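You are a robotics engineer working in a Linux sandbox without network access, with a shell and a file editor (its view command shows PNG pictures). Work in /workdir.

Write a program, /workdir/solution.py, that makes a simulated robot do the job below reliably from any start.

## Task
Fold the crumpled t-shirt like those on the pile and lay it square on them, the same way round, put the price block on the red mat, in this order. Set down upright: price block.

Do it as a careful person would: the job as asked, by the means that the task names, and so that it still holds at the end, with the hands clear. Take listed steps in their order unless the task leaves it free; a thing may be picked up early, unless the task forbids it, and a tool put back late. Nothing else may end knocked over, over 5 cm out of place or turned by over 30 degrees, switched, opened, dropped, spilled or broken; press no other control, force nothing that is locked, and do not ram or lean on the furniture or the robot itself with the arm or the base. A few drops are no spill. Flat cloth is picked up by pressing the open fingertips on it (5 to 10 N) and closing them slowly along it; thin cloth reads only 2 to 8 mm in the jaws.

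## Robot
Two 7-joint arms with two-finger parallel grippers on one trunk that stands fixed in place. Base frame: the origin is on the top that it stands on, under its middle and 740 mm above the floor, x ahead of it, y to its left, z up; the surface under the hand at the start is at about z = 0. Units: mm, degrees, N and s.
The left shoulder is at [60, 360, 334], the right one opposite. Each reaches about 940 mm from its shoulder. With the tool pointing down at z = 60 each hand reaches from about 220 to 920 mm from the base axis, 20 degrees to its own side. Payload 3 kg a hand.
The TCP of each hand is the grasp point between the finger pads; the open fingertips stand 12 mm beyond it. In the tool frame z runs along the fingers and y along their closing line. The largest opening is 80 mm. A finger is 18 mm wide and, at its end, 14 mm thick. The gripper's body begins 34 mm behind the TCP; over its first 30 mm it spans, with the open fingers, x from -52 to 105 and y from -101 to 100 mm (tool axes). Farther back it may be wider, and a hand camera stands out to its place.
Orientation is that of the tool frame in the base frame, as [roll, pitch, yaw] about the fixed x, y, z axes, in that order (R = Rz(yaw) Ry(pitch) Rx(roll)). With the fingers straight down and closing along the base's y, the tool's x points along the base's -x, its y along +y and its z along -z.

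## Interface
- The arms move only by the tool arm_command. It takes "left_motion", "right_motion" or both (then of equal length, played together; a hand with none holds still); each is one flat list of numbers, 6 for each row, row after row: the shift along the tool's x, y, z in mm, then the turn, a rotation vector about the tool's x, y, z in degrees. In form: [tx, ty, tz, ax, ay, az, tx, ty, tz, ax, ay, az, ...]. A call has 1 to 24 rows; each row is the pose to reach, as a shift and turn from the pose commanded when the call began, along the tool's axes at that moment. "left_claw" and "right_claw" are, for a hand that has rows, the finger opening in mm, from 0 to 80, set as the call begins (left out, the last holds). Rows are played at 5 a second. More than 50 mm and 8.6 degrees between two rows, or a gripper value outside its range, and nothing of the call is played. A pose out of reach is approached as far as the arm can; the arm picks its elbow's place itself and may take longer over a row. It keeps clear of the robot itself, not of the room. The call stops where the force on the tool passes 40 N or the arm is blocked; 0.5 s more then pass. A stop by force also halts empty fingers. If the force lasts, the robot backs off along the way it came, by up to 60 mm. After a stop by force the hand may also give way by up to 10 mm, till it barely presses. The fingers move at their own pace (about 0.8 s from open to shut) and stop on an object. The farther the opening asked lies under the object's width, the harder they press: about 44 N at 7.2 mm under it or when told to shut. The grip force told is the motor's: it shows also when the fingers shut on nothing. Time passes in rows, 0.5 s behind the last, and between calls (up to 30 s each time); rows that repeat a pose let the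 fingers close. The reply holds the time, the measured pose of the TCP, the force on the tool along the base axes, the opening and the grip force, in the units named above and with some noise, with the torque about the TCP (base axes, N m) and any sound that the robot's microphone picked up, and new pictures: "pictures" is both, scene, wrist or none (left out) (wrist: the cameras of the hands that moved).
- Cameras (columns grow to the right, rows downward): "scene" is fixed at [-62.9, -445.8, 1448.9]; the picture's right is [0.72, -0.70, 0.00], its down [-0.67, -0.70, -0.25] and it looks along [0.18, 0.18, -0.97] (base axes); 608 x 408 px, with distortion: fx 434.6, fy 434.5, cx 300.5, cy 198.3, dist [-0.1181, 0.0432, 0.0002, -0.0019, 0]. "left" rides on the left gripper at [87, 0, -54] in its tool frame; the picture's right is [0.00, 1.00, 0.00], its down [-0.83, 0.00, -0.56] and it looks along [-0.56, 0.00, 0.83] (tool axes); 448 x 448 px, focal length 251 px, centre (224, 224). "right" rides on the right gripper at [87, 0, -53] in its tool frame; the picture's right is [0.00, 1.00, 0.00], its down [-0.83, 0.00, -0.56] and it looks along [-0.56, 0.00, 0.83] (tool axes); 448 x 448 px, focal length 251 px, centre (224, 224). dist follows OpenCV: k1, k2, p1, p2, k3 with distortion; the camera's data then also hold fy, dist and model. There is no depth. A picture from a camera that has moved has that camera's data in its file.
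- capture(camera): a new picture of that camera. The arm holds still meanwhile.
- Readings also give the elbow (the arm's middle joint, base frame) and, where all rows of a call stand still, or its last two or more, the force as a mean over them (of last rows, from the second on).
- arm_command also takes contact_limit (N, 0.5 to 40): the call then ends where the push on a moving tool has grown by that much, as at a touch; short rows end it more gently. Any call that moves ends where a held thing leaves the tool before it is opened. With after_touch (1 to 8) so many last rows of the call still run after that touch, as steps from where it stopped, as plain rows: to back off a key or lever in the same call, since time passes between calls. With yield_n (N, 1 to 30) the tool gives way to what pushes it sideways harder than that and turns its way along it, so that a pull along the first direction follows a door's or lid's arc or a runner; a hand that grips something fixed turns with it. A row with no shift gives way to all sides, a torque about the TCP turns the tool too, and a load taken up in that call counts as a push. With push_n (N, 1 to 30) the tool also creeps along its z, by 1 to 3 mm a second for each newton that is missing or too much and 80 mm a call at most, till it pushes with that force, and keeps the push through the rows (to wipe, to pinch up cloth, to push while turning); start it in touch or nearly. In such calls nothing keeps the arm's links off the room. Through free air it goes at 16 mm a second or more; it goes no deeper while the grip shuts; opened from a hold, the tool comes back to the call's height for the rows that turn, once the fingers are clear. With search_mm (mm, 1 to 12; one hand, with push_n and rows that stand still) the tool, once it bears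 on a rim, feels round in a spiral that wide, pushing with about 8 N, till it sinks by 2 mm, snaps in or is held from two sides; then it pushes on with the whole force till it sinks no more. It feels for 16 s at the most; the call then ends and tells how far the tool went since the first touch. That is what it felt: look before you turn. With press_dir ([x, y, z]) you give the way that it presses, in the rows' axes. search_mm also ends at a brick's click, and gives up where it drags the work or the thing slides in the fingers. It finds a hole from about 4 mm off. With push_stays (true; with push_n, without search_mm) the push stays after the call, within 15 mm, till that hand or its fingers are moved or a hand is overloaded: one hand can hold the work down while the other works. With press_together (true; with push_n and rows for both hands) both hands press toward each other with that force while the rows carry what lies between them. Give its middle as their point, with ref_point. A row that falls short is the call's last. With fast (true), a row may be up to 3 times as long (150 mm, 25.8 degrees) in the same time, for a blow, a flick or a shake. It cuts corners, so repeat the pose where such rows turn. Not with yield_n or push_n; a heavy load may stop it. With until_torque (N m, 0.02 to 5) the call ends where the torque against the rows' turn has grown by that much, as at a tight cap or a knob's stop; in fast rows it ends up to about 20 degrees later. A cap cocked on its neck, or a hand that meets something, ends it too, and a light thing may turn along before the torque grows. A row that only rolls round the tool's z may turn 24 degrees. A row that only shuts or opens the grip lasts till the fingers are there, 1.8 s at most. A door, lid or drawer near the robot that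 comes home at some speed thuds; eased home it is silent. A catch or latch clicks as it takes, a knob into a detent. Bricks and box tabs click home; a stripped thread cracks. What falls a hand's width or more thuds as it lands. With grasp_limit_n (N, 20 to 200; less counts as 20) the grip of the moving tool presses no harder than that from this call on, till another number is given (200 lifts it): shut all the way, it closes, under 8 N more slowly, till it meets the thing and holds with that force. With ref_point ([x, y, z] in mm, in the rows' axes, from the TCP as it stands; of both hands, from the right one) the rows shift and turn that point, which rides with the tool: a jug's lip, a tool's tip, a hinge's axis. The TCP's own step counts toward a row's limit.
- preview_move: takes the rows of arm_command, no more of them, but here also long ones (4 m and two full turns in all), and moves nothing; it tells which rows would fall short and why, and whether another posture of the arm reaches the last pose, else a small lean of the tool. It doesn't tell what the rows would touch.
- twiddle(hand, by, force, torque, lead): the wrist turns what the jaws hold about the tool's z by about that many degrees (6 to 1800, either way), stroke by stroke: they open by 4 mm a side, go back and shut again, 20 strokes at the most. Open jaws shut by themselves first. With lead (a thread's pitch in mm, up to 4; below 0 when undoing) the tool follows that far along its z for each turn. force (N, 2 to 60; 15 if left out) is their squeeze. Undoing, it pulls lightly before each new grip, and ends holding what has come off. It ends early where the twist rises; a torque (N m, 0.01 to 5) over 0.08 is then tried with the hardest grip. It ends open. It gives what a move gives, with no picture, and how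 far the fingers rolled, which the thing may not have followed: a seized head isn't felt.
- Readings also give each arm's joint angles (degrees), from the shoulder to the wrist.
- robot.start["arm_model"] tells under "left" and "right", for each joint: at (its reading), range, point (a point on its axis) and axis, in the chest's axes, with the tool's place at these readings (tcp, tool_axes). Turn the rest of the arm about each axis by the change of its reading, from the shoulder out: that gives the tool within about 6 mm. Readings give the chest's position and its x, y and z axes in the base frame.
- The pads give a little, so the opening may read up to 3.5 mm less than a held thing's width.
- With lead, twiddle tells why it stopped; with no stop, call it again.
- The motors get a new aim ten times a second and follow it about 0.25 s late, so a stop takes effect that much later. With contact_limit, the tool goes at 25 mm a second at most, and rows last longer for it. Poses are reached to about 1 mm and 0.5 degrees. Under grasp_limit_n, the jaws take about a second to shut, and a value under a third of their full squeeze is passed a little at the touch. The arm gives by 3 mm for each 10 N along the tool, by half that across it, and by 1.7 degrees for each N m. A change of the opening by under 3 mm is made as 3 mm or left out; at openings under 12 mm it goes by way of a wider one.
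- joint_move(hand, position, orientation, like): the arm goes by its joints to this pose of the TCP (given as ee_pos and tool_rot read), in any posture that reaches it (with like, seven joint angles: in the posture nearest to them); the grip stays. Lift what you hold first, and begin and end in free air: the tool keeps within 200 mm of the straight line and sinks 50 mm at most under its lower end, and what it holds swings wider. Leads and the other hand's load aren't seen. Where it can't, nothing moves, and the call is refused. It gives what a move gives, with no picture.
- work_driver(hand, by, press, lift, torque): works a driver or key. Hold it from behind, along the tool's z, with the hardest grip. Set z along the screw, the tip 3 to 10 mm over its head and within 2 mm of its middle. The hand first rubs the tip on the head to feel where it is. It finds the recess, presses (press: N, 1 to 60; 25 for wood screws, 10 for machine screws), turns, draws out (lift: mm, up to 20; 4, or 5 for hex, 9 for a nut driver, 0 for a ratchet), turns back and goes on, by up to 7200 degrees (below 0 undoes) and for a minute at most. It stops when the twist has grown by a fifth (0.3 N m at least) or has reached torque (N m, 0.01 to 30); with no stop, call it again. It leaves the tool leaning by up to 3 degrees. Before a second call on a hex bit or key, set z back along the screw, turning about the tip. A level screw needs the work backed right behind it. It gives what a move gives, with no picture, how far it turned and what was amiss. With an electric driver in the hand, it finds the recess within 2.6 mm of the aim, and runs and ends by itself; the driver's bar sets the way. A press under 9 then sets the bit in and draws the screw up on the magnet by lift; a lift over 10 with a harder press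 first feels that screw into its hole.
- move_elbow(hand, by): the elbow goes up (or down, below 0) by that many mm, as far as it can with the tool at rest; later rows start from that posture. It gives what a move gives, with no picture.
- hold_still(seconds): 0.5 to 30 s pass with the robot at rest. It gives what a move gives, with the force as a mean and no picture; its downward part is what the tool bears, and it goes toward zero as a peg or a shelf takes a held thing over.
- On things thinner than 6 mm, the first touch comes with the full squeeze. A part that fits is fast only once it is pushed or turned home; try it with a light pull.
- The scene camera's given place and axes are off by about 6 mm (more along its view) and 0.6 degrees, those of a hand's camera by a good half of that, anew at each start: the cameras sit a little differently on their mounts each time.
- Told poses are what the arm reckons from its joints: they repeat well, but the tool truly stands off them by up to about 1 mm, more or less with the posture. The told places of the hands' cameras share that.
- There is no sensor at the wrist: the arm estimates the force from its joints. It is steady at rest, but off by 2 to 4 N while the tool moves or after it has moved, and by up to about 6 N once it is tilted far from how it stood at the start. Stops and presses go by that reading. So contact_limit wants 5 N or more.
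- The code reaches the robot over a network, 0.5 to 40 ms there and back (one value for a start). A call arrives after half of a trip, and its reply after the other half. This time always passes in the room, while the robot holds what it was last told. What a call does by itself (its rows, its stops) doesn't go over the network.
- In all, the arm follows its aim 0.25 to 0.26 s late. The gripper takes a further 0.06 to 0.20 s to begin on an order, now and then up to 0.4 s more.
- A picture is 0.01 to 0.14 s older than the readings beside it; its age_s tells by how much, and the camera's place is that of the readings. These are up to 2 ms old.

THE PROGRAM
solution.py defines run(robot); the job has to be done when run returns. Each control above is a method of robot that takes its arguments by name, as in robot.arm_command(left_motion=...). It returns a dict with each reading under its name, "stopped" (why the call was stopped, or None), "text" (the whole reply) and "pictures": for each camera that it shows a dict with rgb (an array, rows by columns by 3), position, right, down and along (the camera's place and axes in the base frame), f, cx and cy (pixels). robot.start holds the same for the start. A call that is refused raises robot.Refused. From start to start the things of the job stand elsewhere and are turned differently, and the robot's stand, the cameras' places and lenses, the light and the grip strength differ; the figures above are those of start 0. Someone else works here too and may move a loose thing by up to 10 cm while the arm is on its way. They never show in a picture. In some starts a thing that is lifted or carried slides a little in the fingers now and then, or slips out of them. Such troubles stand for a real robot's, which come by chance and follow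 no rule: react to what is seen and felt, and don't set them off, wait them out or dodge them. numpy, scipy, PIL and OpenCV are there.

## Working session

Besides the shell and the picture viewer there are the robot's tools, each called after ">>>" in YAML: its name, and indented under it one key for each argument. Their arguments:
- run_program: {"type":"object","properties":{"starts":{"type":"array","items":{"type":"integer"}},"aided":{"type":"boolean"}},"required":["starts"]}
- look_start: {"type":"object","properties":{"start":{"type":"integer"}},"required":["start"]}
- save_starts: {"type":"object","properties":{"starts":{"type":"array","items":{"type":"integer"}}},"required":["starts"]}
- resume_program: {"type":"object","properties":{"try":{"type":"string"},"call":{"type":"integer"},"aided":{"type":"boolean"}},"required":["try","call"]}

Start 0 reads:
time_s: 0.0
left_ee_pos: [556.6, -60.0, 355.6]
left_tool_rot: [180.0, 0.0, -179.9]
left_contact_force: [0.0, 0.0, 0.0]
left_torque: [0.0, 0.0, 0.0]
left_opening: 80.0
left_gripper_force: 0.0
left_joint angles: [33.9, 17.4, 7.3, 91.9, -2.3, 70.8, 41.7]
left_elbow: [197.0, 255.1, 611.3]
right_ee_pos: [69.9, -779.7, 299.8]
right_tool_rot: [-180.0, 0.0, -179.9]
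right_contact_force: [0.0, 0.0, 0.0]
right_torque: [0.0, 0.0, 0.0]
right_opening: 80.0
right_gripper_force: 0.0
right_joint angles: [-85.6, -20.0, -3.1, 144.9, -1.2, 55.0, -87.8]
right_elbow: [52.9, -330.0, 659.0]
chest position: [-0.2, -0.1, 334.0]
chest axes: [[1.0, 0.0004, 0.0], [-0.0004, 1.0, 0.0], [0.0, 0.0, 1.0]]
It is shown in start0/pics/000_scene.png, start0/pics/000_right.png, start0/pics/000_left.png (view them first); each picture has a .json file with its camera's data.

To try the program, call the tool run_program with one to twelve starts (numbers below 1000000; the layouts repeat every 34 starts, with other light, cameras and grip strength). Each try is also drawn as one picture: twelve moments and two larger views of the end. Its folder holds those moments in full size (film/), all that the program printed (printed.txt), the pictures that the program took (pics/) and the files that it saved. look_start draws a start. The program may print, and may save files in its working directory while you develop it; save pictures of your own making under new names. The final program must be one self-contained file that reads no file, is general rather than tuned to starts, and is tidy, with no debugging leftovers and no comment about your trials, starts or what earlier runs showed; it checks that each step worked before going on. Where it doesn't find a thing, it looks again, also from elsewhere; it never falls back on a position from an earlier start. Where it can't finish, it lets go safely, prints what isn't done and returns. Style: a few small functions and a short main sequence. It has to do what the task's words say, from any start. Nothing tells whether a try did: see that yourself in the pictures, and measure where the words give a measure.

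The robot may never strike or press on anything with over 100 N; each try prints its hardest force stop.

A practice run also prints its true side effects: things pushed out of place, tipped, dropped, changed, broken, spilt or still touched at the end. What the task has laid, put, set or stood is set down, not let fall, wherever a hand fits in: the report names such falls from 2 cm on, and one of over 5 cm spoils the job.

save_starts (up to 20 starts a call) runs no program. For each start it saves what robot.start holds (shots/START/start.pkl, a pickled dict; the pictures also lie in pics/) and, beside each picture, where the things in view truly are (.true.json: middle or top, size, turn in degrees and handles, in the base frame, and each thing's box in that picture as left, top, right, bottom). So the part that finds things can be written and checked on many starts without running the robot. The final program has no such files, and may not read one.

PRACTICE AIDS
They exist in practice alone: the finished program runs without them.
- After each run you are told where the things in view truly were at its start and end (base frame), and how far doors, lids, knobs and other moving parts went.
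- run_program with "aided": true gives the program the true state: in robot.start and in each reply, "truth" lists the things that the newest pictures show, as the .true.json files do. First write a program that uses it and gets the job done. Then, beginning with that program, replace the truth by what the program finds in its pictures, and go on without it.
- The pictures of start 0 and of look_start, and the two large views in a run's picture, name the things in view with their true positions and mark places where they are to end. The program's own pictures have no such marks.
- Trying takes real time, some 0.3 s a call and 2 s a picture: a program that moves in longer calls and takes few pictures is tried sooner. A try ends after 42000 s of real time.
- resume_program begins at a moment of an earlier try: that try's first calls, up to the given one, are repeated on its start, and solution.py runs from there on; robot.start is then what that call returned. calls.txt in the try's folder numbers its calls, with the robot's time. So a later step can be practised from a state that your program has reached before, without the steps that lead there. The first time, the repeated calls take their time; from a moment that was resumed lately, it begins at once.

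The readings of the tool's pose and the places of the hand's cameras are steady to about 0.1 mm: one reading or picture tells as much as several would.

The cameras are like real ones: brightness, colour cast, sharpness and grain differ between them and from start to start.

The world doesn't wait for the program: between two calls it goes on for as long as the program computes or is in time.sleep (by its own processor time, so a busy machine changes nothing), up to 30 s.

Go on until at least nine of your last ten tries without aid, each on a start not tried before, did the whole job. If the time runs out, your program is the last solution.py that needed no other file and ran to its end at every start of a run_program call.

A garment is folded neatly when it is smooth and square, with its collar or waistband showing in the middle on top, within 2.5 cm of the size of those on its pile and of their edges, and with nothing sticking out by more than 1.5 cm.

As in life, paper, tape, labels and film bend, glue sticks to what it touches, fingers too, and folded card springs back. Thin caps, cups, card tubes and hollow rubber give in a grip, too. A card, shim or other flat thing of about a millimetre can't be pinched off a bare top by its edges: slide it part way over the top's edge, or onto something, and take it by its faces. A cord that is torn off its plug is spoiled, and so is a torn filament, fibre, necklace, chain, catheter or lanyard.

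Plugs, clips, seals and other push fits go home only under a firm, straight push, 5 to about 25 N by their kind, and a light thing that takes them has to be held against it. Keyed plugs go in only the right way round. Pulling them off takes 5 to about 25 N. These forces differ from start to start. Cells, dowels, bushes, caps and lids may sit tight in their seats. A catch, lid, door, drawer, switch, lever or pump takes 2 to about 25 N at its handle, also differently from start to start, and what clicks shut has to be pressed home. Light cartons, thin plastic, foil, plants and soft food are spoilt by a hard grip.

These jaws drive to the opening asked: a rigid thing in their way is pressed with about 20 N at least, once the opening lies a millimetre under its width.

```bash
cd /workdir; ls -laR . | head -50; cat start0/pics/*.json; nproc; free -g; python3 -c "import cv2,scipy,numpy;print(cv2.__version__,scipy.__version__,numpy.__version__)"; pip list 2>/dev/null
```

```text
.:
total 16
drwxr-xr-x  4 agent agent 4096 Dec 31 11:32 .
drwxr-xr-x 22 root  root  4096 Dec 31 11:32 ..
drwxr-xr-x  2 agent agent 4096 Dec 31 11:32 pics
drwxr-xr-x  3 agent agent 4096 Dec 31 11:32 start0

./pics:
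total 8
drwxr-xr-x 2 agent agent 4096 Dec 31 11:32 .
drwxr-xr-x 4 agent agent 4096 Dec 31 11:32 ..

./start0:
total 12
drwxr-xr-x 3 agent agent 4096 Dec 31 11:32 .
drwxr-xr-x 4 agent agent 4096 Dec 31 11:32 ..
drwxr-xr-x 2 agent agent 4096 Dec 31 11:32 pics

./start0/pics:
total 700
drwxr-xr-x 2 agent agent   4096 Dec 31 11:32 .
drwxr-xr-x 3 agent agent   4096 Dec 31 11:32 ..
-rw-r--r-- 1 agent agent    192 Jan  1  1970 000_left.json
-rw-r--r-- 1 agent agent 169473 Jan  1  1970 000_left.png
-rw-r--r-- 1 agent agent    193 Jan  1  1970 000_right.json
-rw-r--r-- 1 agent agent 238037 Jan  1  1970 000_right.png
-rw-r--r-- 1 agent agent    276 Jan  1  1970 000_scene.json
-rw-r--r-- 1 agent agent 280571 Jan  1  1970 000_scene.png
{"position": [469.2, -60.2, 409.5], "right": [-0.0012, 1.0, 0.0007], "down": [0.8269, 0.0006, 0.5623], "along": [0.5623, 0.0012, -0.8269], "f": 250.8, "cx": 224.0, "cy": 224.0, "age_s": 0.024}{"position": [-16.9, -779.7, 353.2], "right": [-0.0022, 1.0, 0.0003], "down": [0.8267, 0.0016, 0.5627], "along": [0.5627, 0.0014, -0.8267], "f": 250.8, "cx": 224.0, "cy": 224.0, "age_s": 0.026}{"position": [-62.9, -445.8, 1448.9], "right": [0.7182, -0.6958, 0.0], "down": [-0.6734, -0.6951, -0.2517], "along": [0.1752, 0.1808, -0.9678], "f": 434.6, "cx": 300.5, "cy": 198.3, "fy": 434.5, "dist": [-0.1181, 0.0432, 0.0002, -0.0019, 0], "model": "radial", "age_s": 0.103}2
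               total        used        free      shared  buff/cache   available
Mem:               3           0           3           0           0           3
Swap:              0           0           0
4.12.0 1.16.1 2.3.5
```

View /workdir/start0/pics/000_scene.png

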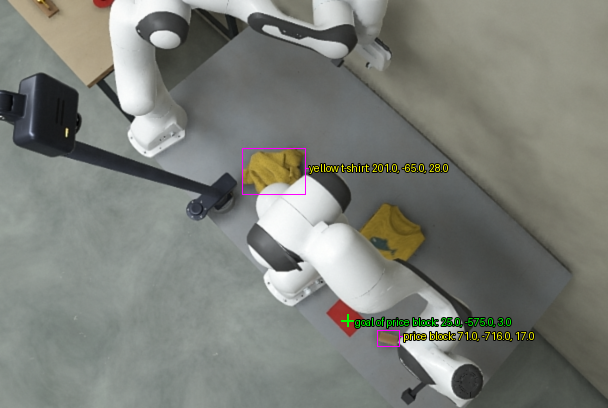

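View /workdir/start0/pics/000_left.png

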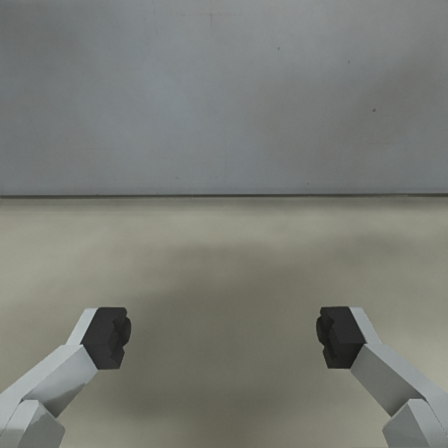

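View /workdir/start0/pics/000_right.png

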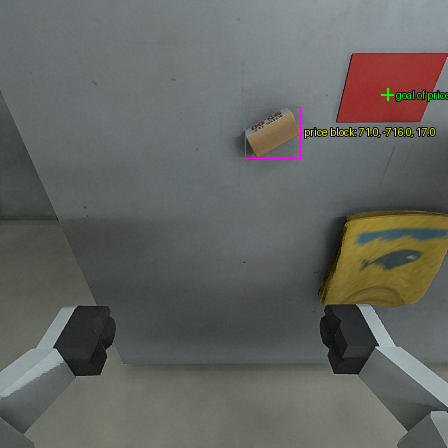

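>>> save_starts:
  starts: [0,1,2,3,4,5,6,7,8,9,10,11,12,13,14,15,16,17,18,19]

```text
shots/0: start.pkl, pics/000_scene.true.json, pics/000_right.true.json, pics/000_left.true.json
shots/1: start.pkl, pics/000_scene.true.json, pics/000_right.true.json, pics/000_left.true.json
shots/2: start.pkl, pics/000_scene.true.json, pics/000_right.true.json, pics/000_left.true.json
shots/3: start.pkl, pics/000_scene.true.json, pics/000_right.true.json, pics/000_left.true.json
shots/4: start.pkl, pics/000_scene.true.json, pics/000_right.true.json, pics/000_left.true.json
shots/5: start.pkl, pics/000_scene.true.json, pics/000_right.true.json, pics/000_left.true.json
shots/6: start.pkl, pics/000_scene.true.json, pics/000_right.true.json, pics/000_left.true.json
shots/7: start.pkl, pics/000_scene.true.json, pics/000_right.true.json, pics/000_left.true.json
shots/8: start.pkl, pics/000_scene.true.json, pics/000_right.true.json, pics/000_left.true.json
shots/9: start.pkl, pics/000_scene.true.json, pics/000_right.true.json, pics/000_left.true.json
shots/10: start.pkl, pics/000_scene.true.json, pics/000_right.true.json, pics/000_left.true.json
shots/11: start.pkl, pics/000_scene.true.json, pics/000_right.true.json, pics/000_left.true.json
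shots/12: start.pkl, pics/000_scene.true.json, pics/000_right.true.json, pics/000_left.true.json
shots/13: start.pkl, pics/000_scene.true.json, pics/000_right.true.json, pics/000_left.true.json
shots/14: start.pkl, pics/000_scene.true.json, pics/000_right.true.json, pics/000_left.true.json
shots/15: start.pkl, pics/000_scene.true.json, pics/000_right.true.json, pics/000_left.true.json
shots/16: start.pkl, pics/000_scene.true.json, pics/000_right.true.json, pics/000_left.true.json
shots/17: start.pkl, pics/000_scene.true.json, pics/000_right.true.json, pics/000_left.true.json
shots/18: start.pkl, pics/000_scene.true.json, pics/000_right.true.json, pics/000_left.true.json
shots/19: start.pkl, pics/000_scene.true.json, pics/000_right.true.json, pics/000_left.true.json
```

>>> look_start:
  start: 1

```text
time_s: 0.0
left_ee_pos: [544.2, -35.7, 347.3]
left_tool_rot: [180.0, 0.1, -180.0]
left_contact_force: [0.0, 0.0, 0.0]
left_torque: [0.0, 0.0, 0.0]
left_opening: 79.9
left_gripper_force: 0.0
left_joint angles: [35.8, 12.9, 3.8, 99.5, -1.0, 67.6, 39.9]
left_elbow: [178.7, 266.9, 624.3]
right_ee_pos: [69.0, -779.6, 335.3]
right_tool_rot: [180.0, 0.0, -179.9]
right_contact_force: [0.0, 0.0, 0.0]
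right_torque: [0.0, 0.0, 0.0]
right_opening: 79.9
right_gripper_force: 0.0
right_joint angles: [-82.6, -22.4, -5.8, 141.5, -2.6, 60.9, -86.8]
right_elbow: [46.0, -317.0, 656.8]
chest position: [0.1, 0.0, 334.2]
chest axes: [[1.0, 0.0004, 0.0], [-0.0004, 1.0, 0.0], [0.0, 0.0, 1.0]]
pictures: runs/002_start1/pics/000_scene.png, runs/002_start1/pics/000_right.png, runs/002_start1/pics/000_left.png
```

>>> save_starts:
  starts: [20,21,22,23,24,25,26,27,28,29,30,31,32,33]

```text
shots/20: start.pkl, pics/000_scene.true.json, pics/000_right.true.json, pics/000_left.true.json
shots/21: start.pkl, pics/000_scene.true.json, pics/000_right.true.json, pics/000_left.true.json
shots/22: start.pkl, pics/000_scene.true.json, pics/000_right.true.json, pics/000_left.true.json
shots/23: start.pkl, pics/000_scene.true.json, pics/000_right.true.json, pics/000_left.true.json
shots/24: start.pkl, pics/000_scene.true.json, pics/000_right.true.json, pics/000_left.true.json
shots/25: start.pkl, pics/000_scene.true.json, pics/000_right.true.json, pics/000_left.true.json
shots/26: start.pkl, pics/000_scene.true.json, pics/000_right.true.json, pics/000_left.true.json
shots/27: start.pkl, pics/000_scene.true.json, pics/000_right.true.json, pics/000_left.true.json
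shots/28: start.pkl, pics/000_scene.true.json, pics/000_right.true.json, pics/000_left.true.json
shots/29: start.pkl, pics/000_scene.true.json, pics/000_right.true.json, pics/000_left.true.json
shots/30: start.pkl, pics/000_scene.true.json, pics/000_right.true.json, pics/000_left.true.json
shots/31: start.pkl, pics/000_scene.true.json, pics/000_right.true.json, pics/000_left.true.json
shots/32: start.pkl, pics/000_scene.true.json, pics/000_right.true.json, pics/000_left.true.json
shots/33: start.pkl, pics/000_scene.true.json, pics/000_right.true.json, pics/000_left.true.json
```

```bash
cd /workdir; ls shots/0 shots/0/pics; for i in 0 1 2; do cat shots/$i/pics/*.true.json; echo; done; python3 -c "
import pickle
d=pickle.load(open('shots/0/start.pkl','rb'))
for k,v in d.items():
    if k=='pictures':
        for c,p in v.items(): print(c,{a:(b if a!='rgb' else b.shape) for a,b in p.items()})
    else: print(k,v)
"
```

```text
shots/0:
pics
start.pkl

shots/0/pics:
000_left.json
000_left.png
000_left.true.json
000_right.json
000_right.png
000_right.true.json
000_scene.json
000_scene.png
000_scene.true.json
{"time_s": 0.0, "things": [{"name": "yellow t-shirt", "centre": [201.0, -65.0, 28.0], "corners": [[94.0, -11.0, 13.0], [213.0, -177.0, 11.0], [326.0, -85.0, 7.0], [182.0, 32.0, 38.0]], "top_z": 73.0, "own_corners": [[136.0, -63.0, 2.0], [184.0, -141.0, 2.0], [220.0, -160.0, 1.0], [139.0, 4.0, 1.0]], "lies_open": 0.2, "neck": [303.0, -62.0, 2.0]}, {"name": "price block", "centre": [71.0, -716.0, 17.0], "size": [60.0, 30.0, 34.0], "yaw": -60.0, "tilt": 0, "foot_top_z": [0.0, 34.0]}, {"name": "red mat", "top": [25.0, -575.0, 3.0], "size": [110.0, 75.0], "yaw": -90.0}]}{"time_s": 0.0, "things": [{"name": "yellow t-shirt", "centre": [201.0, -65.0, 28.0], "corners": [[94.0,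 -11.0, 13.0], [213.0, -177.0, 11.0], [326.0, -85.0, 7.0], [182.0, 32.0, 38.0]], "top_z": 73.0, "own_corners": [[136.0, -63.0, 2.0], [184.0, -141.0, 2.0], [220.0, -160.0, 1.0], [139.0, 4.0, 1.0]], "lies_open": 0.2, "neck": [303.0, -62.0, 2.0]}, {"name": "price block", "centre": [71.0, -716.0, 17.0], "size": [60.0, 30.0, 34.0], "yaw": -60.0, "tilt": 0, "foot_top_z": [0.0, 34.0], "box": [245, 107, 300, 158]}, {"name": "red mat", "top": [25.0, -575.0, 3.0], "size": [110.0, 75.0], "yaw": -90.0}]}{"time_s": 0.0, "things": [{"name": "yellow t-shirt", "centre": [201.0, -65.0, 28.0], "corners": [[94.0, -11.0, 13.0], [213.0, -177.0, 11.0], [326.0, -85.0, 7.0], [182.0, 32.0, 38.0]], "top_z": 73.0, "own_corners": [[136.0, -63.0, 2.0], [184.0, -141.0, 2.0], [220.0, -160.0, 1.0], [139.0, 4.0, 1.0]], "lies_open": 0.2, "neck": [303.0, -62.0, 2.0], "box": [242, 148, 305, 194]}, {"name": "price block", "centre": [71.0, -716.0, 17.0], "size": [60.0, 30.0, 34.0], "yaw": -60.0, "tilt": 0, "foot_top_z": [0.0, 34.0], "box": [377, 330, 399, 346]}, {"name": "red mat", "top": [25.0, -575.0, 3.0], "size": [110.0, 75.0], "yaw": -90.0}]}
{"time_s": 0.0, "things": [{"name": "yellow t-shirt", "centre": [180.0, -62.0, 28.0], "corners": [[96.0, 23.0, 13.0], [156.0, -172.0, 11.0], [293.0, -119.0, 7.0], [193.0, 37.0, 38.0]], "top_z": 73.0, "own_corners": [[119.0, -39.0, 2.0], [141.0, -129.0, 2.0], [169.0, -158.0, 1.0], [143.0, 23.0, 1.0]], "lies_open": 0.2, "neck": [278.0, -90.0, 2.0]}, {"name": "price block", "centre": [25.0, -738.0, 17.0], "size": [60.0, 30.0, 34.0], "yaw": -172.0, "tilt": 0, "foot_top_z": [0.0, 34.0]}, {"name": "red mat", "top": [25.0, -575.0, 3.0], "size": [110.0, 75.0], "yaw": -90.0}]}{"time_s": 0.0, "things": [{"name": "yellow t-shirt", "centre": [180.0, -62.0, 28.0], "corners": [[96.0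, 23.0, 13.0], [156.0, -172.0, 11.0], [293.0, -119.0, 7.0], [193.0, 37.0, 38.0]], "top_z": 73.0, "own_corners": [[119.0, -39.0, 2.0], [141.0, -129.0, 2.0], [169.0, -158.0, 1.0], [143.0, 23.0, 1.0]], "lies_open": 0.2, "neck": [278.0, -90.0, 2.0]}, {"name": "price block", "centre": [25.0, -738.0, 17.0], "size": [60.0, 30.0, 34.0], "yaw": -172.0, "tilt": 0, "foot_top_z": [0.0, 34.0], "box": [240, 66, 267, 122]}, {"name": "red mat", "top": [25.0, -575.0, 3.0], "size": [110.0, 75.0], "yaw": -90.0}]}{"time_s": 0.0, "things": [{"name": "yellow t-shirt", "centre": [180.0, -62.0, 28.0], "corners": [[96.0, 23.0, 13.0], [156.0, -172.0, 11.0], [293.0, -119.0, 7.0], [193.0, 37.0, 38.0]], "top_z": 73.0, "own_corners": [[119.0, -39.0, 2.0], [141.0, -129.0, 2.0], [169.0, -158.0, 1.0], [143.0, 23.0, 1.0]], "lies_open": 0.2, "neck": [278.0, -90.0, 2.0], "box": [328, 216, 419, 306]}, {"name": "price block", "centre": [25.0, -738.0, 17.0], "size": [60.0, 30.0, 34.0], "yaw": -172.0, "tilt": 0, "foot_top_z": [0.0, 34.0], "box": [91, 192, 108, 220]}, {"name": "red mat", "top": [25.0, -575.0, 3.0], "size": [110.0, 75.0], "yaw": -90.0}]}
{"time_s": 0.0, "things": [{"name": "yellow t-shirt", "centre": [143.0, 95.0, 28.0], "corners": [[257.0, 59.0, 13.0], [114.0, 203.0, 11.0], [16.0, 94.0, 7.0], [177.0, 2.0, 38.0]], "top_z": 73.0, "own_corners": [[208.0, 103.0, 2.0], [148.0, 172.0, 2.0], [109.0, 186.0, 1.0], [215.0, 36.0, 1.0]], "lies_open": 0.21, "neck": [43.0, 75.0, 2.0]}, {"name": "price block", "centre": [382.0, 768.0, 17.0], "size": [60.0, 30.0, 34.0], "yaw": 27.0, "tilt": 0, "foot_top_z": [0.0, 34.0], "box": [204, 288, 233, 325]}, {"name": "red mat", "top": [375.0, 575.0, 3.0], "size": [110.0, 75.0], "yaw": 90.0}, {"name": "folded yellow t-shirt", "centre": [61.0, 572.0, 31.0], "size": [189.0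, 229.0, 21.0], "yaw": 77.0, "tilt": 0, "foot_top_z": [21.0, 42.0], "box": [0, 19, 128, 224]}, {"name": "folded yellow t-shirt", "centre": [51.0, 573.0, 10.0], "size": [189.0, 229.0, 21.0], "yaw": 74.0, "tilt": 0, "foot_top_z": [-2.0, 22.0], "box": [0, 6, 132, 136]}]}{"time_s": 0.0, "things": [{"name": "yellow t-shirt", "centre": [143.0, 95.0, 28.0], "corners": [[257.0, 59.0, 13.0], [114.0, 203.0, 11.0], [16.0, 94.0, 7.0], [177.0, 2.0, 38.0]], "top_z": 73.0, "own_corners": [[208.0, 103.0, 2.0], [148.0, 172.0, 2.0], [109.0, 186.0, 1.0], [215.0, 36.0, 1.0]], "lies_open": 0.21, "neck": [43.0, 75.0, 2.0]}, {"name": "price block", "centre": [382.0, 768.0, 17.0], "size": [60.0, 30.0, 34.0], "yaw": 27.0, "tilt": 0, "foot_top_z": [0.0, 34.0]}, {"name": "red mat", "top": [375.0, 575.0, 3.0], "size": [110.0, 75.0], "yaw": 90.0}, {"name": "folded yellow t-shirt", "centre": [61.0, 572.0, 31.0], "size": [189.0, 229.0, 21.0], "yaw": 77.0, "tilt": 0, "foot_top_z": [21.0, 42.0]}, {"name": "folded yellow t-shirt", "centre": [51.0, 573.0, 10.0], "size": [189.0, 229.0, 21.0], "yaw": 74.0, "tilt": 0, "foot_top_z": [-2.0, 22.0]}]}{"time_s": 0.0, "things": [{"name": "yellow t-shirt", "centre": [143.0, 95.0, 28.0], "corners": [[257.0, 59.0, 13.0], [114.0, 203.0, 11.0], [16.0, 94.0, 7.0], [177.0, 2.0, 38.0]], "top_z": 73.0, "own_corners": [[208.0, 103.0, 2.0], [148.0, 172.0, 2.0], [109.0, 186.0, 1.0], [215.0, 36.0, 1.0]], "lies_open": 0.21, "neck": [43.0, 75.0, 2.0], "box": [190, 189, 252, 269]}, {"name": "price block", "centre": [382.0, 768.0, 17.0], "size": [60.0, 30.0, 34.0], "yaw": 27.0, "tilt": 0, "foot_top_z": [0.0, 34.0], "box": [451, 178, 476, 199]}, {"name": "red mat", "top": [375.0, 575.0, 3.0], "size": [110.0, 75.0], "yaw": 90.0}, {"name": "folded yellow t-shirt", "centre": [61.0, 572.0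, 31.0], "size": [189.0, 229.0, 21.0], "yaw": 77.0, "tilt": 0, "foot_top_z": [21.0, 42.0], "box": [315, 91, 389, 165]}, {"name": "folded yellow t-shirt", "centre": [51.0, 573.0, 10.0], "size": [189.0, 229.0, 21.0], "yaw": 74.0, "tilt": 0, "foot_top_z": [-2.0, 22.0], "box": [314, 101, 382, 165]}]}
stopped None
text time_s: 0.0
left_ee_pos: [556.6, -60.0, 355.6]
left_tool_rot: [180.0, 0.0, -179.9]
left_contact_force: [0.0, 0.0, 0.0]
left_torque: [0.0, 0.0, 0.0]
left_opening: 80.0
left_gripper_force: 0.0
left_joint angles: [33.9, 17.4, 7.3, 91.9, -2.3, 70.8, 41.7]
left_elbow: [197.0, 255.1, 611.3]
right_ee_pos: [69.9, -779.7, 299.8]
right_tool_rot: [-180.0, 0.0, -179.9]
right_contact_force: [0.0, 0.0, 0.0]
right_torque: [0.0, 0.0, 0.0]
right_opening: 80.0
right_gripper_force: 0.0
right_joint angles: [-85.6, -20.0, -3.1, 144.9, -1.2, 55.0, -87.8]
right_elbow: [52.9, -330.0, 659.0]
chest position: [-0.2, -0.1, 334.0]
chest axes: [[1.0, 0.0004, 0.0], [-0.0004, 1.0, 0.0], [0.0, 0.0, 1.0]]
time_s 0.0
left_ee_pos [556.6, -60.0, 355.6]
left_tool_rot [180.0, 0.0, -179.9]
left_contact_force [0.0, 0.0, 0.0]
left_torque [0.0, 0.0, 0.0]
left_opening 80.0
left_gripper_force 0.0
left_joint angles [33.9, 17.4, 7.3, 91.9, -2.3, 70.8, 41.7]
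left_elbow [197.0, 255.1, 611.3]
right_ee_pos [69.9, -779.7, 299.8]
right_tool_rot [-180.0, 0.0, -179.9]
right_contact_force [0.0, 0.0, 0.0]
right_torque [0.0, 0.0, 0.0]
right_opening 80.0
right_gripper_force 0.0
right_joint angles [-85.6, -20.0, -3.1, 144.9, -1.2, 55.0, -87.8]
right_elbow [52.9, -330.0, 659.0]
chest position [-0.2, -0.1, 334.0]
chest axes [[1.0, 0.0004, 0.0], [-0.0004, 1.0, 0.0], [0.0, 0.0, 1.0]]
scene {'position': array([ -62.9, -445.8, 1448.9]), 'right': array([ 0.7182, -0.6958,  0.    ]), 'down': array([-0.6734, -0.6951, -0.2517]), 'along': array([ 0.1752,  0.1808, -0.9678]), 'f': 434.6, 'cx': 300.5, 'cy': 198.3, 'fy': 434.5, 'dist': array([-0.1181,  0.0432,  0.0002, -0.0019,  0.    ]), 'model': 'radial', 'age_s': 0.103, 'rgb': (408, 608, 3)}
right {'position': array([ -16.9, -779.7,  353.2]), 'right': array([-2.2e-03,  1.0e+00,  3.0e-04]), 'down': array([0.8267, 0.0016, 0.5627]), 'along': array([ 0.5627,  0.0014, -0.8267]), 'f': 250.8, 'cx': 224.0, 'cy': 224.0, 'age_s': 0.026, 'rgb': (448, 448, 3)}
left {'position': array([469.2, -60.2, 409.5]), 'right': array([-1.2e-03,  1.0e+00,  7.0e-04]), 'down': array([8.269e-01, 6.000e-04, 5.623e-01]), 'along': array([ 0.5623,  0.0012, -0.8269]), 'f': 250.8, 'cx': 224.0, 'cy': 224.0, 'age_s': 0.024, 'rgb': (448, 448, 3)}
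arm_model {'left': {'at': [33.9, 17.45, 7.35, 91.89, -2.32, 70.82, 41.72], 'range': [[-164.0, 164.0], [-99.0, 99.0], [-164.0, 164.0], [6.0, 174.0], [-164.0, 164.0], [-33.0, 179.0], [-209.0, 119.0]], 'point': [[60.0, 360.0, 0.0], [60.0, 360.0, 0.0], [138.6, 307.2, 301.5], [197.5, 254.9, 277.0], [490.9, -1.8, 228.7], [490.9, -1.8, 228.7], [556.6, -60.3, 121.7]], 'axis': [[0.0, 0.0, -1.0], [0.5577, 0.83, 0.0], [-0.2488, 0.1672, -0.954], [0.6544, 0.7552, -0.0383], [-0.7054, 0.628, 0.3286], [0.6649, 0.7469, 0.0], [0.0, 0.0, 1.0]], 'slides': [False, False, False, False, False, False, False], 'tcp': [556.6, -60.3, 21.7], 'tool_axes': [[-1.0, -0.0007, 0.0], [-0.0007, 1.0, 0.0], [0.0, 0.0, -1.0]]}, 'right': {'at': [-85.55, -19.96, -3.07, 144.9, -1.22, 55.03, -87.82], 'range': [[-164.0, 164.0], [-99.0, 99.0], [-164.0, 164.0], [6.0, 174.0], [-164.0, 164.0], [-33.0, 179.0], [-209.0, 119.0]], 'point': [[60.0, -360.0, 0.0], [60.0, -360.0, 0.0], [51.6, -252.5, 297.1], [53.2, -330.0, 325.2], [65.9, -691.8, 172.7], [65.9, -691.8, 172.7], [69.4, -779.7, 65.7]], 'axis': [[0.0, 0.0, 1.0], [0.997, 0.0775, 0.0], [-0.0265, 0.3403, 0.94], [0.9995, 0.0272, 0.0183], [0.0328, -0.8188, -0.5731], [0.9992, 0.0395, 0.0008], [0.0008, 0.0, -1.0]], 'slides': [False, False, False, False, False, False, False], 'tcp': [69.5, -779.7, -34.3], 'tool_axes': [[-1.0, -0.0014, -0.0008], [-0.0014, 1.0, 0.0], [0.0008, 0.0, -1.0]]}}
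```

```bash
cd /workdir; mkdir -p tmp; python3 -c "
import pickle,json,cv2,numpy as np
for i in range(34):
    d=pickle.load(open(f'shots/{i}/start.pkl','rb'))
    t=json.load(open(f'shots/{i}/pics/000_scene.true.json'))
    print(i,d['left_ee_pos'],d['right_ee_pos'],d['pictures']['scene']['position'])
    for th in t['things']:
        print('    ',{k:v for k,v in th.items() if k in('name','centre','top','size','yaw','lies_open','neck','top_z')})
for b in range(3):
    ims=[]
    for i in range(b*12,b*12+12):
        if i<34:
            im=pickle.load(open(f'shots/{i}/start.pkl','rb'))['pictures']['scene']['rgb'][:,:,::-1].copy()
            cv2.putText(im,str(i),(5,30),0,1,(0,0,255),2)
        else: im=np.zeros((408,608,3),np.uint8)
        ims.append(im)
    cv2.imwrite(f'tmp/m{b}.jpg',np.vstack([np.hstack(ims[r*3:r*3+3]) for r in range(4)]))
"
```

```text
0 [556.6, -60.0, 355.6] [69.9, -779.7, 299.8] [ -62.9 -445.8 1448.9]
     {'name': 'yellow t-shirt', 'centre': [201.0, -65.0, 28.0], 'top_z': 73.0, 'lies_open': 0.2, 'neck': [303.0, -62.0, 2.0]}
     {'name': 'price block', 'centre': [71.0, -716.0, 17.0], 'size': [60.0, 30.0, 34.0], 'yaw': -60.0}
     {'name': 'red mat', 'top': [25.0, -575.0, 3.0], 'size': [110.0, 75.0], 'yaw': -90.0}
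1 [544.2, -35.7, 347.3] [69.0, -779.6, 335.3] [ 366.5 -248.5 1146.5]
     {'name': 'yellow t-shirt', 'centre': [180.0, -62.0, 28.0], 'top_z': 73.0, 'lies_open': 0.2, 'neck': [278.0, -90.0, 2.0]}
     {'name': 'price block', 'centre': [25.0, -738.0, 17.0], 'size': [60.0, 30.0, 34.0], 'yaw': -172.0}
     {'name': 'red mat', 'top': [25.0, -575.0, 3.0], 'size': [110.0, 75.0], 'yaw': -90.0}
2 [68.9, 780.0, 269.7] [552.6, 89.5, 335.4] [ 455.7  193.1 1142.7]
     {'name': 'yellow t-shirt', 'centre': [143.0, 95.0, 28.0], 'top_z': 73.0, 'lies_open': 0.21, 'neck': [43.0, 75.0, 2.0]}
     {'name': 'price block', 'centre': [382.0, 768.0, 17.0], 'size': [60.0, 30.0, 34.0], 'yaw': 27.0}
     {'name': 'red mat', 'top': [375.0, 575.0, 3.0], 'size': [110.0, 75.0], 'yaw': 90.0}
     {'name': 'folded yellow t-shirt', 'centre': [61.0, 572.0, 31.0], 'size': [189.0, 229.0, 21.0], 'yaw': 77.0}
     {'name': 'folded yellow t-shirt', 'centre': [51.0, 573.0, 10.0], 'size': [189.0, 229.0, 21.0], 'yaw': 74.0}
3 [552.7, -90.1, 340.4] [69.0, -779.2, 322.8] [ 544.5 -355.1 1102.5]
     {'name': 'yellow t-shirt', 'centre': [166.0, -113.0, 28.0], 'top_z': 73.0, 'lies_open': 0.2, 'neck': [256.0, -159.0, 2.0]}
     {'name': 'price block', 'centre': [132.0, -719.0, 17.0], 'size': [60.0, 30.0, 34.0], 'yaw': -151.0}
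     {'name': 'red mat', 'top': [25.0, -575.0, 3.0], 'size': [110.0, 75.0], 'yaw': -90.0}
4 [570.4, -97.9, 294.8] [192.6, -758.4, 286.0] [ -47.4 -370.4 1127.7]
     {'name': 'yellow t-shirt', 'centre': [188.0, -71.0, 28.0], 'top_z': 73.0, 'lies_open': 0.2, 'neck': [289.0, -81.0, 2.0]}
     {'name': 'price block', 'centre': [10.0, -755.0, 17.0], 'size': [60.0, 30.0, 34.0], 'yaw': 105.0}
     {'name': 'red mat', 'top': [25.0, -575.0, 3.0], 'size': [110.0, 75.0], 'yaw': -90.0}
     {'name': 'folded yellow t-shirt', 'centre': [250.0, -614.0, 31.0], 'size': [189.0, 229.0, 21.0], 'yaw': -68.0}
     {'name': 'folded yellow t-shirt', 'centre': [258.0, -606.0, 10.0], 'size': [189.0, 229.0, 21.0], 'yaw': -71.0}
5 [192.2, 758.3, 326.1] [629.8, 29.0, 279.4] [ 300.1  469.1 1166.4]
     {'name': 'yellow t-shirt', 'centre': [196.0, 23.0, 28.0], 'top_z': 73.0, 'lies_open': 0.2, 'neck': [94.0, 13.0, 2.0]}
     {'name': 'price block', 'centre': [390.0, 743.0, 17.0], 'size': [60.0, 30.0, 34.0], 'yaw': -70.0}
     {'name': 'red mat', 'top': [375.0, 575.0, 3.0], 'size': [110.0, 75.0], 'yaw': 90.0}
     {'name': 'folded yellow t-shirt', 'centre': [158.0, 601.0, 31.0], 'size': [189.0, 229.0, 21.0], 'yaw': 113.0}
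     {'name': 'folded yellow t-shirt', 'centre': [150.0, 594.0, 10.0], 'size': [189.0, 229.0, 21.0], 'yaw': 110.0}
6 [533.7, -3.3, 356.0] [68.4, -779.3, 239.7] [ 399.5 -640.6 1060.9]
     {'name': 'yellow t-shirt', 'centre': [210.0, -62.0, 28.0], 'top_z': 73.0, 'lies_open': 0.21, 'neck': [305.0, -98.0, 2.0]}
     {'name': 'price block', 'centre': [93.0, -698.0, 17.0], 'size': [60.0, 30.0, 34.0], 'yaw': -29.0}
     {'name': 'red mat', 'top': [25.0, -575.0, 3.0], 'size': [110.0, 75.0], 'yaw': -90.0}
     {'name': 'folded yellow t-shirt', 'centre': [248.0, -493.0, 31.0], 'size': [189.0, 229.0, 21.0], 'yaw': -85.0}
     {'name': 'folded yellow t-shirt', 'centre': [253.0, -481.0, 10.0], 'size': [189.0, 229.0, 21.0], 'yaw': -88.0}
7 [363.8, 496.8, 265.8] [556.0, 65.2, 312.2] [ 136.6  448.  1463. ]
     {'name': 'yellow t-shirt', 'centre': [161.0, 88.0, 28.0], 'top_z': 73.0, 'lies_open': 0.2, 'neck': [60.0, 97.0, 2.0]}
     {'name': 'price block', 'centre': [374.0, 684.0, 17.0], 'size': [60.0, 30.0, 34.0], 'yaw': -89.0}
     {'name': 'red mat', 'top': [375.0, 575.0, 3.0], 'size': [110.0, 75.0], 'yaw': 90.0}
     {'name': 'folded yellow t-shirt', 'centre': [145.0, 568.0, 31.0], 'size': [189.0, 229.0, 21.0], 'yaw': 72.0}
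     {'name': 'folded yellow t-shirt', 'centre': [136.0, 566.0, 10.0], 'size': [189.0, 229.0, 21.0], 'yaw': 70.0}
8 [549.0, -35.9, 358.7] [192.6, -758.3, 319.2] [ 148.9 -561.5 1168.8]
     {'name': 'yellow t-shirt', 'centre': [238.0, -102.0, 28.0], 'top_z': 73.0, 'lies_open': 0.2, 'neck': [339.0, -113.0, 2.0]}
     {'name': 'price block', 'centre': [-21.0, -793.0, 17.0], 'size': [60.0, 30.0, 34.0], 'yaw': -71.0}
     {'name': 'red mat', 'top': [25.0, -575.0, 3.0], 'size': [110.0, 75.0], 'yaw': -90.0}
     {'name': 'folded yellow t-shirt', 'centre': [279.0, -558.0, 31.0], 'size': [189.0, 229.0, 21.0], 'yaw': -70.0}
     {'name': 'folded yellow t-shirt', 'centre': [287.0, -549.0, 10.0], 'size': [189.0, 229.0, 21.0], 'yaw': -72.0}
9 [610.2, 140.9, 347.2] [525.5, -299.6, 302.2] [ 471.1  166.  1041.1]
     {'name': 'yellow t-shirt', 'centre': [288.0, -385.0, 28.0], 'top_z': 73.0, 'lies_open': 0.21, 'neck': [199.0, -336.0, 2.0]}
     {'name': 'price block', 'centre': [453.0, 296.0, 17.0], 'size': [60.0, 30.0, 34.0], 'yaw': 5.0}
     {'name': 'red mat', 'top': [425.0, 125.0, 3.0], 'size': [110.0, 75.0], 'yaw': 90.0}
10 [593.9, 251.6, 311.6] [493.1, -196.3, 343.5] [  61.1 -134.8 1039.5]
     {'name': 'yellow t-shirt', 'centre': [282.0, -309.0, 28.0], 'top_z': 73.0, 'lies_open': 0.21, 'neck': [188.0, -271.0, 2.0]}
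     {'name': 'price block', 'centre': [416.0, 347.0, 17.0], 'size': [60.0, 30.0, 34.0], 'yaw': -55.0}
     {'name': 'red mat', 'top': [425.0, 225.0, 3.0], 'size': [110.0, 75.0], 'yaw': 90.0}
11 [554.4, -75.6, 288.9] [69.2, -779.6, 347.7] [ 406.  -195.8 1139.8]
     {'name': 'yellow t-shirt', 'centre': [213.0, -135.0, 28.0], 'top_z': 73.0, 'lies_open': 0.21, 'neck': [307.0, -174.0, 2.0]}
     {'name': 'price block', 'centre': [44.0, -687.0, 17.0], 'size': [60.0, 30.0, 34.0], 'yaw': 74.0}
     {'name': 'red mat', 'top': [25.0, -575.0, 3.0], 'size': [110.0, 75.0], 'yaw': -90.0}
12 [611.2, 229.7, 312.5] [618.7, -188.4, 284.8] [ 199.4  111.2 1103.3]
     {'name': 'yellow t-shirt', 'centre': [315.0, -203.0, 28.0], 'top_z': 73.0, 'lies_open': 0.2, 'neck': [232.0, -144.0, 2.0]}
     {'name': 'price block', 'centre': [436.0, 358.0, 17.0], 'size': [60.0, 30.0, 34.0], 'yaw': -60.0}
     {'name': 'red mat', 'top': [425.0, 225.0, 3.0], 'size': [110.0, 75.0], 'yaw': 90.0}
     {'name': 'folded yellow t-shirt', 'centre': [273.0, 151.0, 31.0], 'size': [189.0, 229.0, 21.0], 'yaw': 83.0}
13 [511.3, -100.5, 331.3] [69.2, -779.7, 332.3] [-119.8 -267.  1086.9]
     {'name': 'yellow t-shirt', 'centre': [249.0, -111.0, 28.0], 'top_z': 73.0, 'lies_open': 0.2, 'neck': [344.0, -148.0, 2.0]}
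     {'name': 'price block', 'centre': [45.0, -767.0, 17.0], 'size': [60.0, 30.0, 34.0], 'yaw': 48.0}
     {'name': 'red mat', 'top': [25.0, -575.0, 3.0], 'size': [110.0, 75.0], 'yaw': -90.0}
14 [553.1, -87.6, 335.6] [69.3, -779.9, 276.5] [ 423.2 -236.  1118.8]
     {'name': 'yellow t-shirt', 'centre': [204.0, -81.0, 28.0], 'top_z': 73.0, 'lies_open': 0.2, 'neck': [305.0, -83.0, 2.0]}
     {'name': 'price block', 'centre': [116.0, -693.0, 17.0], 'size': [60.0, 30.0, 34.0], 'yaw': 145.0}
     {'name': 'red mat', 'top': [25.0, -575.0, 3.0], 'size': [110.0, 75.0], 'yaw': -90.0}
     {'name': 'folded yellow t-shirt', 'centre': [352.0, -546.0, 31.0], 'size': [189.0, 229.0, 21.0], 'yaw': -106.0}
15 [562.4, -112.4, 314.8] [192.9, -758.5, 266.4] [-121.4 -272.6 1077.2]
     {'name': 'yellow t-shirt', 'centre': [206.0, -46.0, 28.0], 'top_z': 73.0, 'lies_open': 0.2, 'neck': [307.0, -58.0, 2.0]}
     {'name': 'price block', 'centre': [-17.0, -713.0, 17.0], 'size': [60.0, 30.0, 34.0], 'yaw': -150.0}
     {'name': 'red mat', 'top': [25.0, -575.0, 3.0], 'size': [110.0, 75.0], 'yaw': -90.0}
     {'name': 'folded yellow t-shirt', 'centre': [274.0, -512.0, 31.0], 'size': [189.0, 229.0, 21.0], 'yaw': -77.0}
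     {'name': 'folded yellow t-shirt', 'centre': [284.0, -500.0, 10.0], 'size': [189.0, 229.0, 21.0], 'yaw': -79.0}
16 [546.6, -58.5, 293.6] [69.3, -779.9, 277.8] [ 539.3 -232.  1092.5]
     {'name': 'yellow t-shirt', 'centre': [181.0, -131.0, 28.0], 'top_z': 73.0, 'lies_open': 0.2, 'neck': [282.0, -136.0, 2.0]}
     {'name': 'price block', 'centre': [74.0, -712.0, 17.0], 'size': [60.0, 30.0, 34.0], 'yaw': -175.0}
     {'name': 'red mat', 'top': [25.0, -575.0, 3.0], 'size': [110.0, 75.0], 'yaw': -90.0}
     {'name': 'folded yellow t-shirt', 'centre': [235.0, -560.0, 31.0], 'size': [189.0, 229.0, 21.0], 'yaw': -92.0}
     {'name': 'folded yellow t-shirt', 'centre': [245.0, -560.0, 10.0], 'size': [189.0, 229.0, 21.0], 'yaw': -95.0}
17 [68.8, 779.6, 261.3] [484.7, 21.6, 331.7] [ 425.3  215.1 1138.7]
     {'name': 'yellow t-shirt', 'centre': [266.0, 122.0, 28.0], 'top_z': 73.0, 'lies_open': 0.2, 'neck': [165.0, 124.0, 2.0]}
     {'name': 'price block', 'centre': [326.0, 787.0, 17.0], 'size': [60.0, 30.0, 34.0], 'yaw': 147.0}
     {'name': 'red mat', 'top': [375.0, 575.0, 3.0], 'size': [110.0, 75.0], 'yaw': 90.0}
     {'name': 'folded yellow t-shirt', 'centre': [177.0, 593.0, 31.0], 'size': [189.0, 229.0, 21.0], 'yaw': 58.0}
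     {'name': 'folded yellow t-shirt', 'centre': [168.0, 590.0, 10.0], 'size': [189.0, 229.0, 21.0], 'yaw': 55.0}
18 [541.9, -8.2, 336.9] [192.9, -758.6, 367.5] [ 150.6 -887.4 1444.2]
     {'name': 'yellow t-shirt', 'centre': [228.0, -106.0, 28.0], 'top_z': 73.0, 'lies_open': 0.21, 'neck': [311.0, -165.0, 2.0]}
     {'name': 'price block', 'centre': [-10.0, -831.0, 17.0], 'size': [60.0, 30.0, 34.0], 'yaw': -147.0}
     {'name': 'red mat', 'top': [25.0, -575.0, 3.0], 'size': [110.0, 75.0], 'yaw': -90.0}
     {'name': 'folded yellow t-shirt', 'centre': [199.0, -587.0, 31.0], 'size': [189.0, 229.0, 21.0], 'yaw': -122.0}
     {'name': 'folded yellow t-shirt', 'centre': [207.0, -584.0, 10.0], 'size': [189.0, 229.0, 21.0], 'yaw': -124.0}
19 [518.6, -32.0, 289.3] [68.8, -779.7, 276.6] [ 528.2 -320.9 1080.7]
     {'name': 'yellow t-shirt', 'centre': [235.0, -67.0, 28.0], 'top_z': 73.0, 'lies_open': 0.21, 'neck': [334.0, -92.0, 2.0]}
     {'name': 'price block', 'centre': [144.0, -635.0, 17.0], 'size': [60.0, 30.0, 34.0], 'yaw': 40.0}
     {'name': 'red mat', 'top': [25.0, -575.0, 3.0], 'size': [110.0, 75.0], 'yaw': -90.0}
     {'name': 'folded yellow t-shirt', 'centre': [349.0, -563.0, 31.0], 'size': [189.0, 229.0, 21.0], 'yaw': -109.0}
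     {'name': 'folded yellow t-shirt', 'centre': [358.0, -561.0, 10.0], 'size': [189.0, 229.0, 21.0], 'yaw': -112.0}
20 [68.9, 779.9, 291.1] [556.3, 61.7, 331.4] [ 637.4  405.  1131.9]
     {'name': 'yellow t-shirt', 'centre': [121.0, 106.0, 28.0], 'top_z': 73.0, 'lies_open': 0.2, 'neck': [26.0, 142.0, 2.0]}
     {'name': 'price block', 'centre': [273.0, 655.0, 17.0], 'size': [60.0, 30.0, 34.0], 'yaw': 165.0}
     {'name': 'red mat', 'top': [275.0, 525.0, 3.0], 'size': [110.0, 75.0], 'yaw': 90.0}
     {'name': 'folded yellow t-shirt', 'centre': [43.0, 563.0, 31.0], 'size': [189.0, 229.0, 21.0], 'yaw': 82.0}
     {'name': 'folded yellow t-shirt', 'centre': [33.0, 566.0, 10.0], 'size': [189.0, 229.0, 21.0], 'yaw': 79.0}
21 [324.6, 421.2, 341.7] [553.6, 85.0, 295.5] [ 464.1  255.5 1117.4]
     {'name': 'yellow t-shirt', 'centre': [286.0, -9.0, 28.0], 'top_z': 73.0, 'lies_open': 0.2, 'neck': [185.0, 2.0, 2.0]}
     {'name': 'price block', 'centre': [392.0, 667.0, 17.0], 'size': [60.0, 30.0, 34.0], 'yaw': -30.0}
     {'name': 'red mat', 'top': [425.0, 525.0, 3.0], 'size': [110.0, 75.0], 'yaw': 90.0}
     {'name': 'folded yellow t-shirt', 'centre': [185.0, 596.0, 31.0], 'size': [189.0, 229.0, 21.0], 'yaw': 96.0}
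     {'name': 'folded yellow t-shirt', 'centre': [173.0, 588.0, 10.0], 'size': [189.0, 229.0, 21.0], 'yaw': 93.0}
22 [485.0, -2.7, 260.3] [67.9, -779.8, 346.5] [ 487.  -405.5 1105.9]
     {'name': 'yellow t-shirt', 'centre': [247.0, -140.0, 28.0], 'top_z': 73.0, 'lies_open': 0.21, 'neck': [349.0, -129.0, 2.0]}
     {'name': 'price block', 'centre': [24.0, -717.0, 17.0], 'size': [60.0, 30.0, 34.0], 'yaw': -107.0}
     {'name': 'red mat', 'top': [25.0, -575.0, 3.0], 'size': [110.0, 75.0], 'yaw': -90.0}
23 [569.3, 286.8, 323.1] [572.9, -160.2, 295.1] [ 148.  -210.  1040.7]
     {'name': 'yellow t-shirt', 'centre': [302.0, -274.0, 28.0], 'top_z': 73.0, 'lies_open': 0.21, 'neck': [200.0, -281.0, 2.0]}
     {'name': 'price block', 'centre': [456.0, 343.0, 17.0], 'size': [60.0, 30.0, 34.0], 'yaw': 89.0}
     {'name': 'red mat', 'top': [425.0, 225.0, 3.0], 'size': [110.0, 75.0], 'yaw': 90.0}
24 [356.0, 550.5, 257.5] [636.1, 72.0, 281.4] [ 528.1  174.1 1499.6]
     {'name': 'yellow t-shirt', 'centre': [170.0, 127.0, 28.0], 'top_z': 73.0, 'lies_open': 0.21, 'neck': [69.0, 133.0, 2.0]}
     {'name': 'price block', 'centre': [386.0, 724.0, 17.0], 'size': [60.0, 30.0, 34.0], 'yaw': 60.0}
     {'name': 'red mat', 'top': [375.0, 575.0, 3.0], 'size': [110.0, 75.0], 'yaw': 90.0}
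     {'name': 'folded yellow t-shirt', 'centre': [148.0, 555.0, 31.0], 'size': [189.0, 229.0, 21.0], 'yaw': 88.0}
     {'name': 'folded yellow t-shirt', 'centre': [138.0, 554.0, 10.0], 'size': [189.0, 229.0, 21.0], 'yaw': 86.0}
25 [595.2, 297.2, 283.5] [602.2, -181.8, 318.0] [ 386.8  -66.5 1098.2]
     {'name': 'yellow t-shirt', 'centre': [299.0, -268.0, 28.0], 'top_z': 73.0, 'lies_open': 0.2, 'neck': [199.0, -248.0, 2.0]}
     {'name': 'price block', 'centre': [368.0, 365.0, 17.0], 'size': [60.0, 30.0, 34.0], 'yaw': -135.0}
     {'name': 'red mat', 'top': [425.0, 225.0, 3.0], 'size': [110.0, 75.0], 'yaw': 90.0}
26 [484.7, -20.7, 260.8] [69.2, -779.6, 367.5] [ 437.  -510.2 1108.6]
     {'name': 'yellow t-shirt', 'centre': [209.0, -124.0, 28.0], 'top_z': 73.0, 'lies_open': 0.2, 'neck': [311.0, -117.0, 2.0]}
     {'name': 'price block', 'centre': [78.0, -752.0, 17.0], 'size': [60.0, 30.0, 34.0], 'yaw': -153.0}
     {'name': 'red mat', 'top': [25.0, -575.0, 3.0], 'size': [110.0, 75.0], 'yaw': -90.0}
27 [69.6, 779.6, 366.7] [484.6, 22.3, 275.8] [ 604.8  419.2 1122.6]
     {'name': 'yellow t-shirt', 'centre': [168.0, 60.0, 28.0], 'top_z': 73.0, 'lies_open': 0.21, 'neck': [76.0, 104.0, 2.0]}
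     {'name': 'price block', 'centre': [345.0, 818.0, 17.0], 'size': [60.0, 30.0, 34.0], 'yaw': -127.0}
     {'name': 'red mat', 'top': [325.0, 575.0, 3.0], 'size': [110.0, 75.0], 'yaw': 90.0}
     {'name': 'folded yellow t-shirt', 'centre': [127.0, 640.0, 31.0], 'size': [189.0, 229.0, 21.0], 'yaw': 101.0}
     {'name': 'folded yellow t-shirt', 'centre': [116.0, 628.0, 10.0], 'size': [189.0, 229.0, 21.0], 'yaw': 99.0}
28 [369.0, 530.0, 341.2] [574.6, 79.1, 345.2] [ 619.2  670.  1474.7]
     {'name': 'yellow t-shirt', 'centre': [185.0, 102.0, 28.0], 'top_z': 73.0, 'lies_open': 0.2, 'neck': [83.0, 104.0, 2.0]}
     {'name': 'price block', 'centre': [407.0, 815.0, 17.0], 'size': [60.0, 30.0, 34.0], 'yaw': 102.0}
     {'name': 'red mat', 'top': [375.0, 575.0, 3.0], 'size': [110.0, 75.0], 'yaw': 90.0}
     {'name': 'folded yellow t-shirt', 'centre': [170.0, 565.0, 31.0], 'size': [189.0, 229.0, 21.0], 'yaw': 66.0}
29 [555.5, -13.8, 301.7] [68.7, -779.8, 281.3] [ -44.3 -360.9 1097.2]
     {'name': 'yellow t-shirt', 'centre': [221.0, -32.0, 28.0], 'top_z': 73.0, 'lies_open': 0.21, 'neck': [323.0, -23.0, 2.0]}
     {'name': 'price block', 'centre': [65.0, -742.0, 17.0], 'size': [60.0, 30.0, 34.0], 'yaw': 76.0}
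     {'name': 'red mat', 'top': [25.0, -575.0, 3.0], 'size': [110.0, 75.0], 'yaw': -90.0}
     {'name': 'folded yellow t-shirt', 'centre': [283.0, -537.0, 31.0], 'size': [189.0, 229.0, 21.0], 'yaw': -69.0}
     {'name': 'folded yellow t-shirt', 'centre': [291.0, -528.0, 10.0], 'size': [189.0, 229.0, 21.0], 'yaw': -72.0}
30 [579.5, -27.1, 311.1] [69.1, -779.4, 279.1] [ 552.5 -543.4 1070. ]
     {'name': 'yellow t-shirt', 'centre': [211.0, -80.0, 28.0], 'top_z': 73.0, 'lies_open': 0.2, 'neck': [303.0, -123.0, 2.0]}
     {'name': 'price block', 'centre': [139.0, -735.0, 17.0], 'size': [60.0, 30.0, 34.0], 'yaw': 119.0}
     {'name': 'red mat', 'top': [25.0, -575.0, 3.0], 'size': [110.0, 75.0], 'yaw': -90.0}
     {'name': 'folded yellow t-shirt', 'centre': [276.0, -559.0, 31.0], 'size': [189.0, 229.0, 21.0], 'yaw': -82.0}
     {'name': 'folded yellow t-shirt', 'centre': [287.0, -549.0, 10.0], 'size': [189.0, 229.0, 21.0], 'yaw': -84.0}
31 [374.5, 557.8, 329.1] [557.1, 57.8, 299.8] [ 244.4  454.3 1138.1]
     {'name': 'yellow t-shirt', 'centre': [182.0, 112.0, 28.0], 'top_z': 73.0, 'lies_open': 0.2, 'neck': [86.0, 145.0, 2.0]}
     {'name': 'price block', 'centre': [352.0, 732.0, 17.0], 'size': [60.0, 30.0, 34.0], 'yaw': -16.0}
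     {'name': 'red mat', 'top': [375.0, 575.0, 3.0], 'size': [110.0, 75.0], 'yaw': 90.0}
     {'name': 'folded yellow t-shirt', 'centre': [68.0, 590.0, 31.0], 'size': [189.0, 229.0, 21.0], 'yaw': 103.0}
     {'name': 'folded yellow t-shirt', 'centre': [58.0, 578.0, 10.0], 'size': [189.0, 229.0, 21.0], 'yaw': 100.0}
32 [457.6, 491.3, 355.3] [476.7, 92.2, 358.1] [ 209.   388.  1130.2]
     {'name': 'yellow t-shirt', 'centre': [263.0, 155.0, 28.0], 'top_z': 73.0, 'lies_open': 0.2, 'neck': [161.0, 146.0, 2.0]}
     {'name': 'price block', 'centre': [401.0, 729.0, 17.0], 'size': [60.0, 30.0, 34.0], 'yaw': 59.0}
     {'name': 'red mat', 'top': [375.0, 575.0, 3.0], 'size': [110.0, 75.0], 'yaw': 90.0}
     {'name': 'folded yellow t-shirt', 'centre': [186.0, 603.0, 31.0], 'size': [189.0, 229.0, 21.0], 'yaw': 112.0}
33 [69.1, 779.8, 367.2] [558.5, 39.8, 359.8] [ 163.6  365.9 1173.2]
     {'name': 'yellow t-shirt', 'centre': [303.0, 66.0, 28.0], 'top_z': 73.0, 'lies_open': 0.2, 'neck': [214.0, 116.0, 2.0]}
     {'name': 'price block', 'centre': [331.0, 747.0, 17.0], 'size': [60.0, 30.0, 34.0], 'yaw': 28.0}
     {'name': 'red mat', 'top': [425.0, 525.0, 3.0], 'size': [110.0, 75.0], 'yaw': 90.0}
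     {'name': 'folded yellow t-shirt', 'centre': [204.0, 548.0, 31.0], 'size': [189.0, 229.0, 21.0], 'yaw': 111.0}
     {'name': 'folded yellow t-shirt', 'centre': [196.0, 540.0, 10.0], 'size': [189.0, 229.0, 21.0], 'yaw': 109.0}
```

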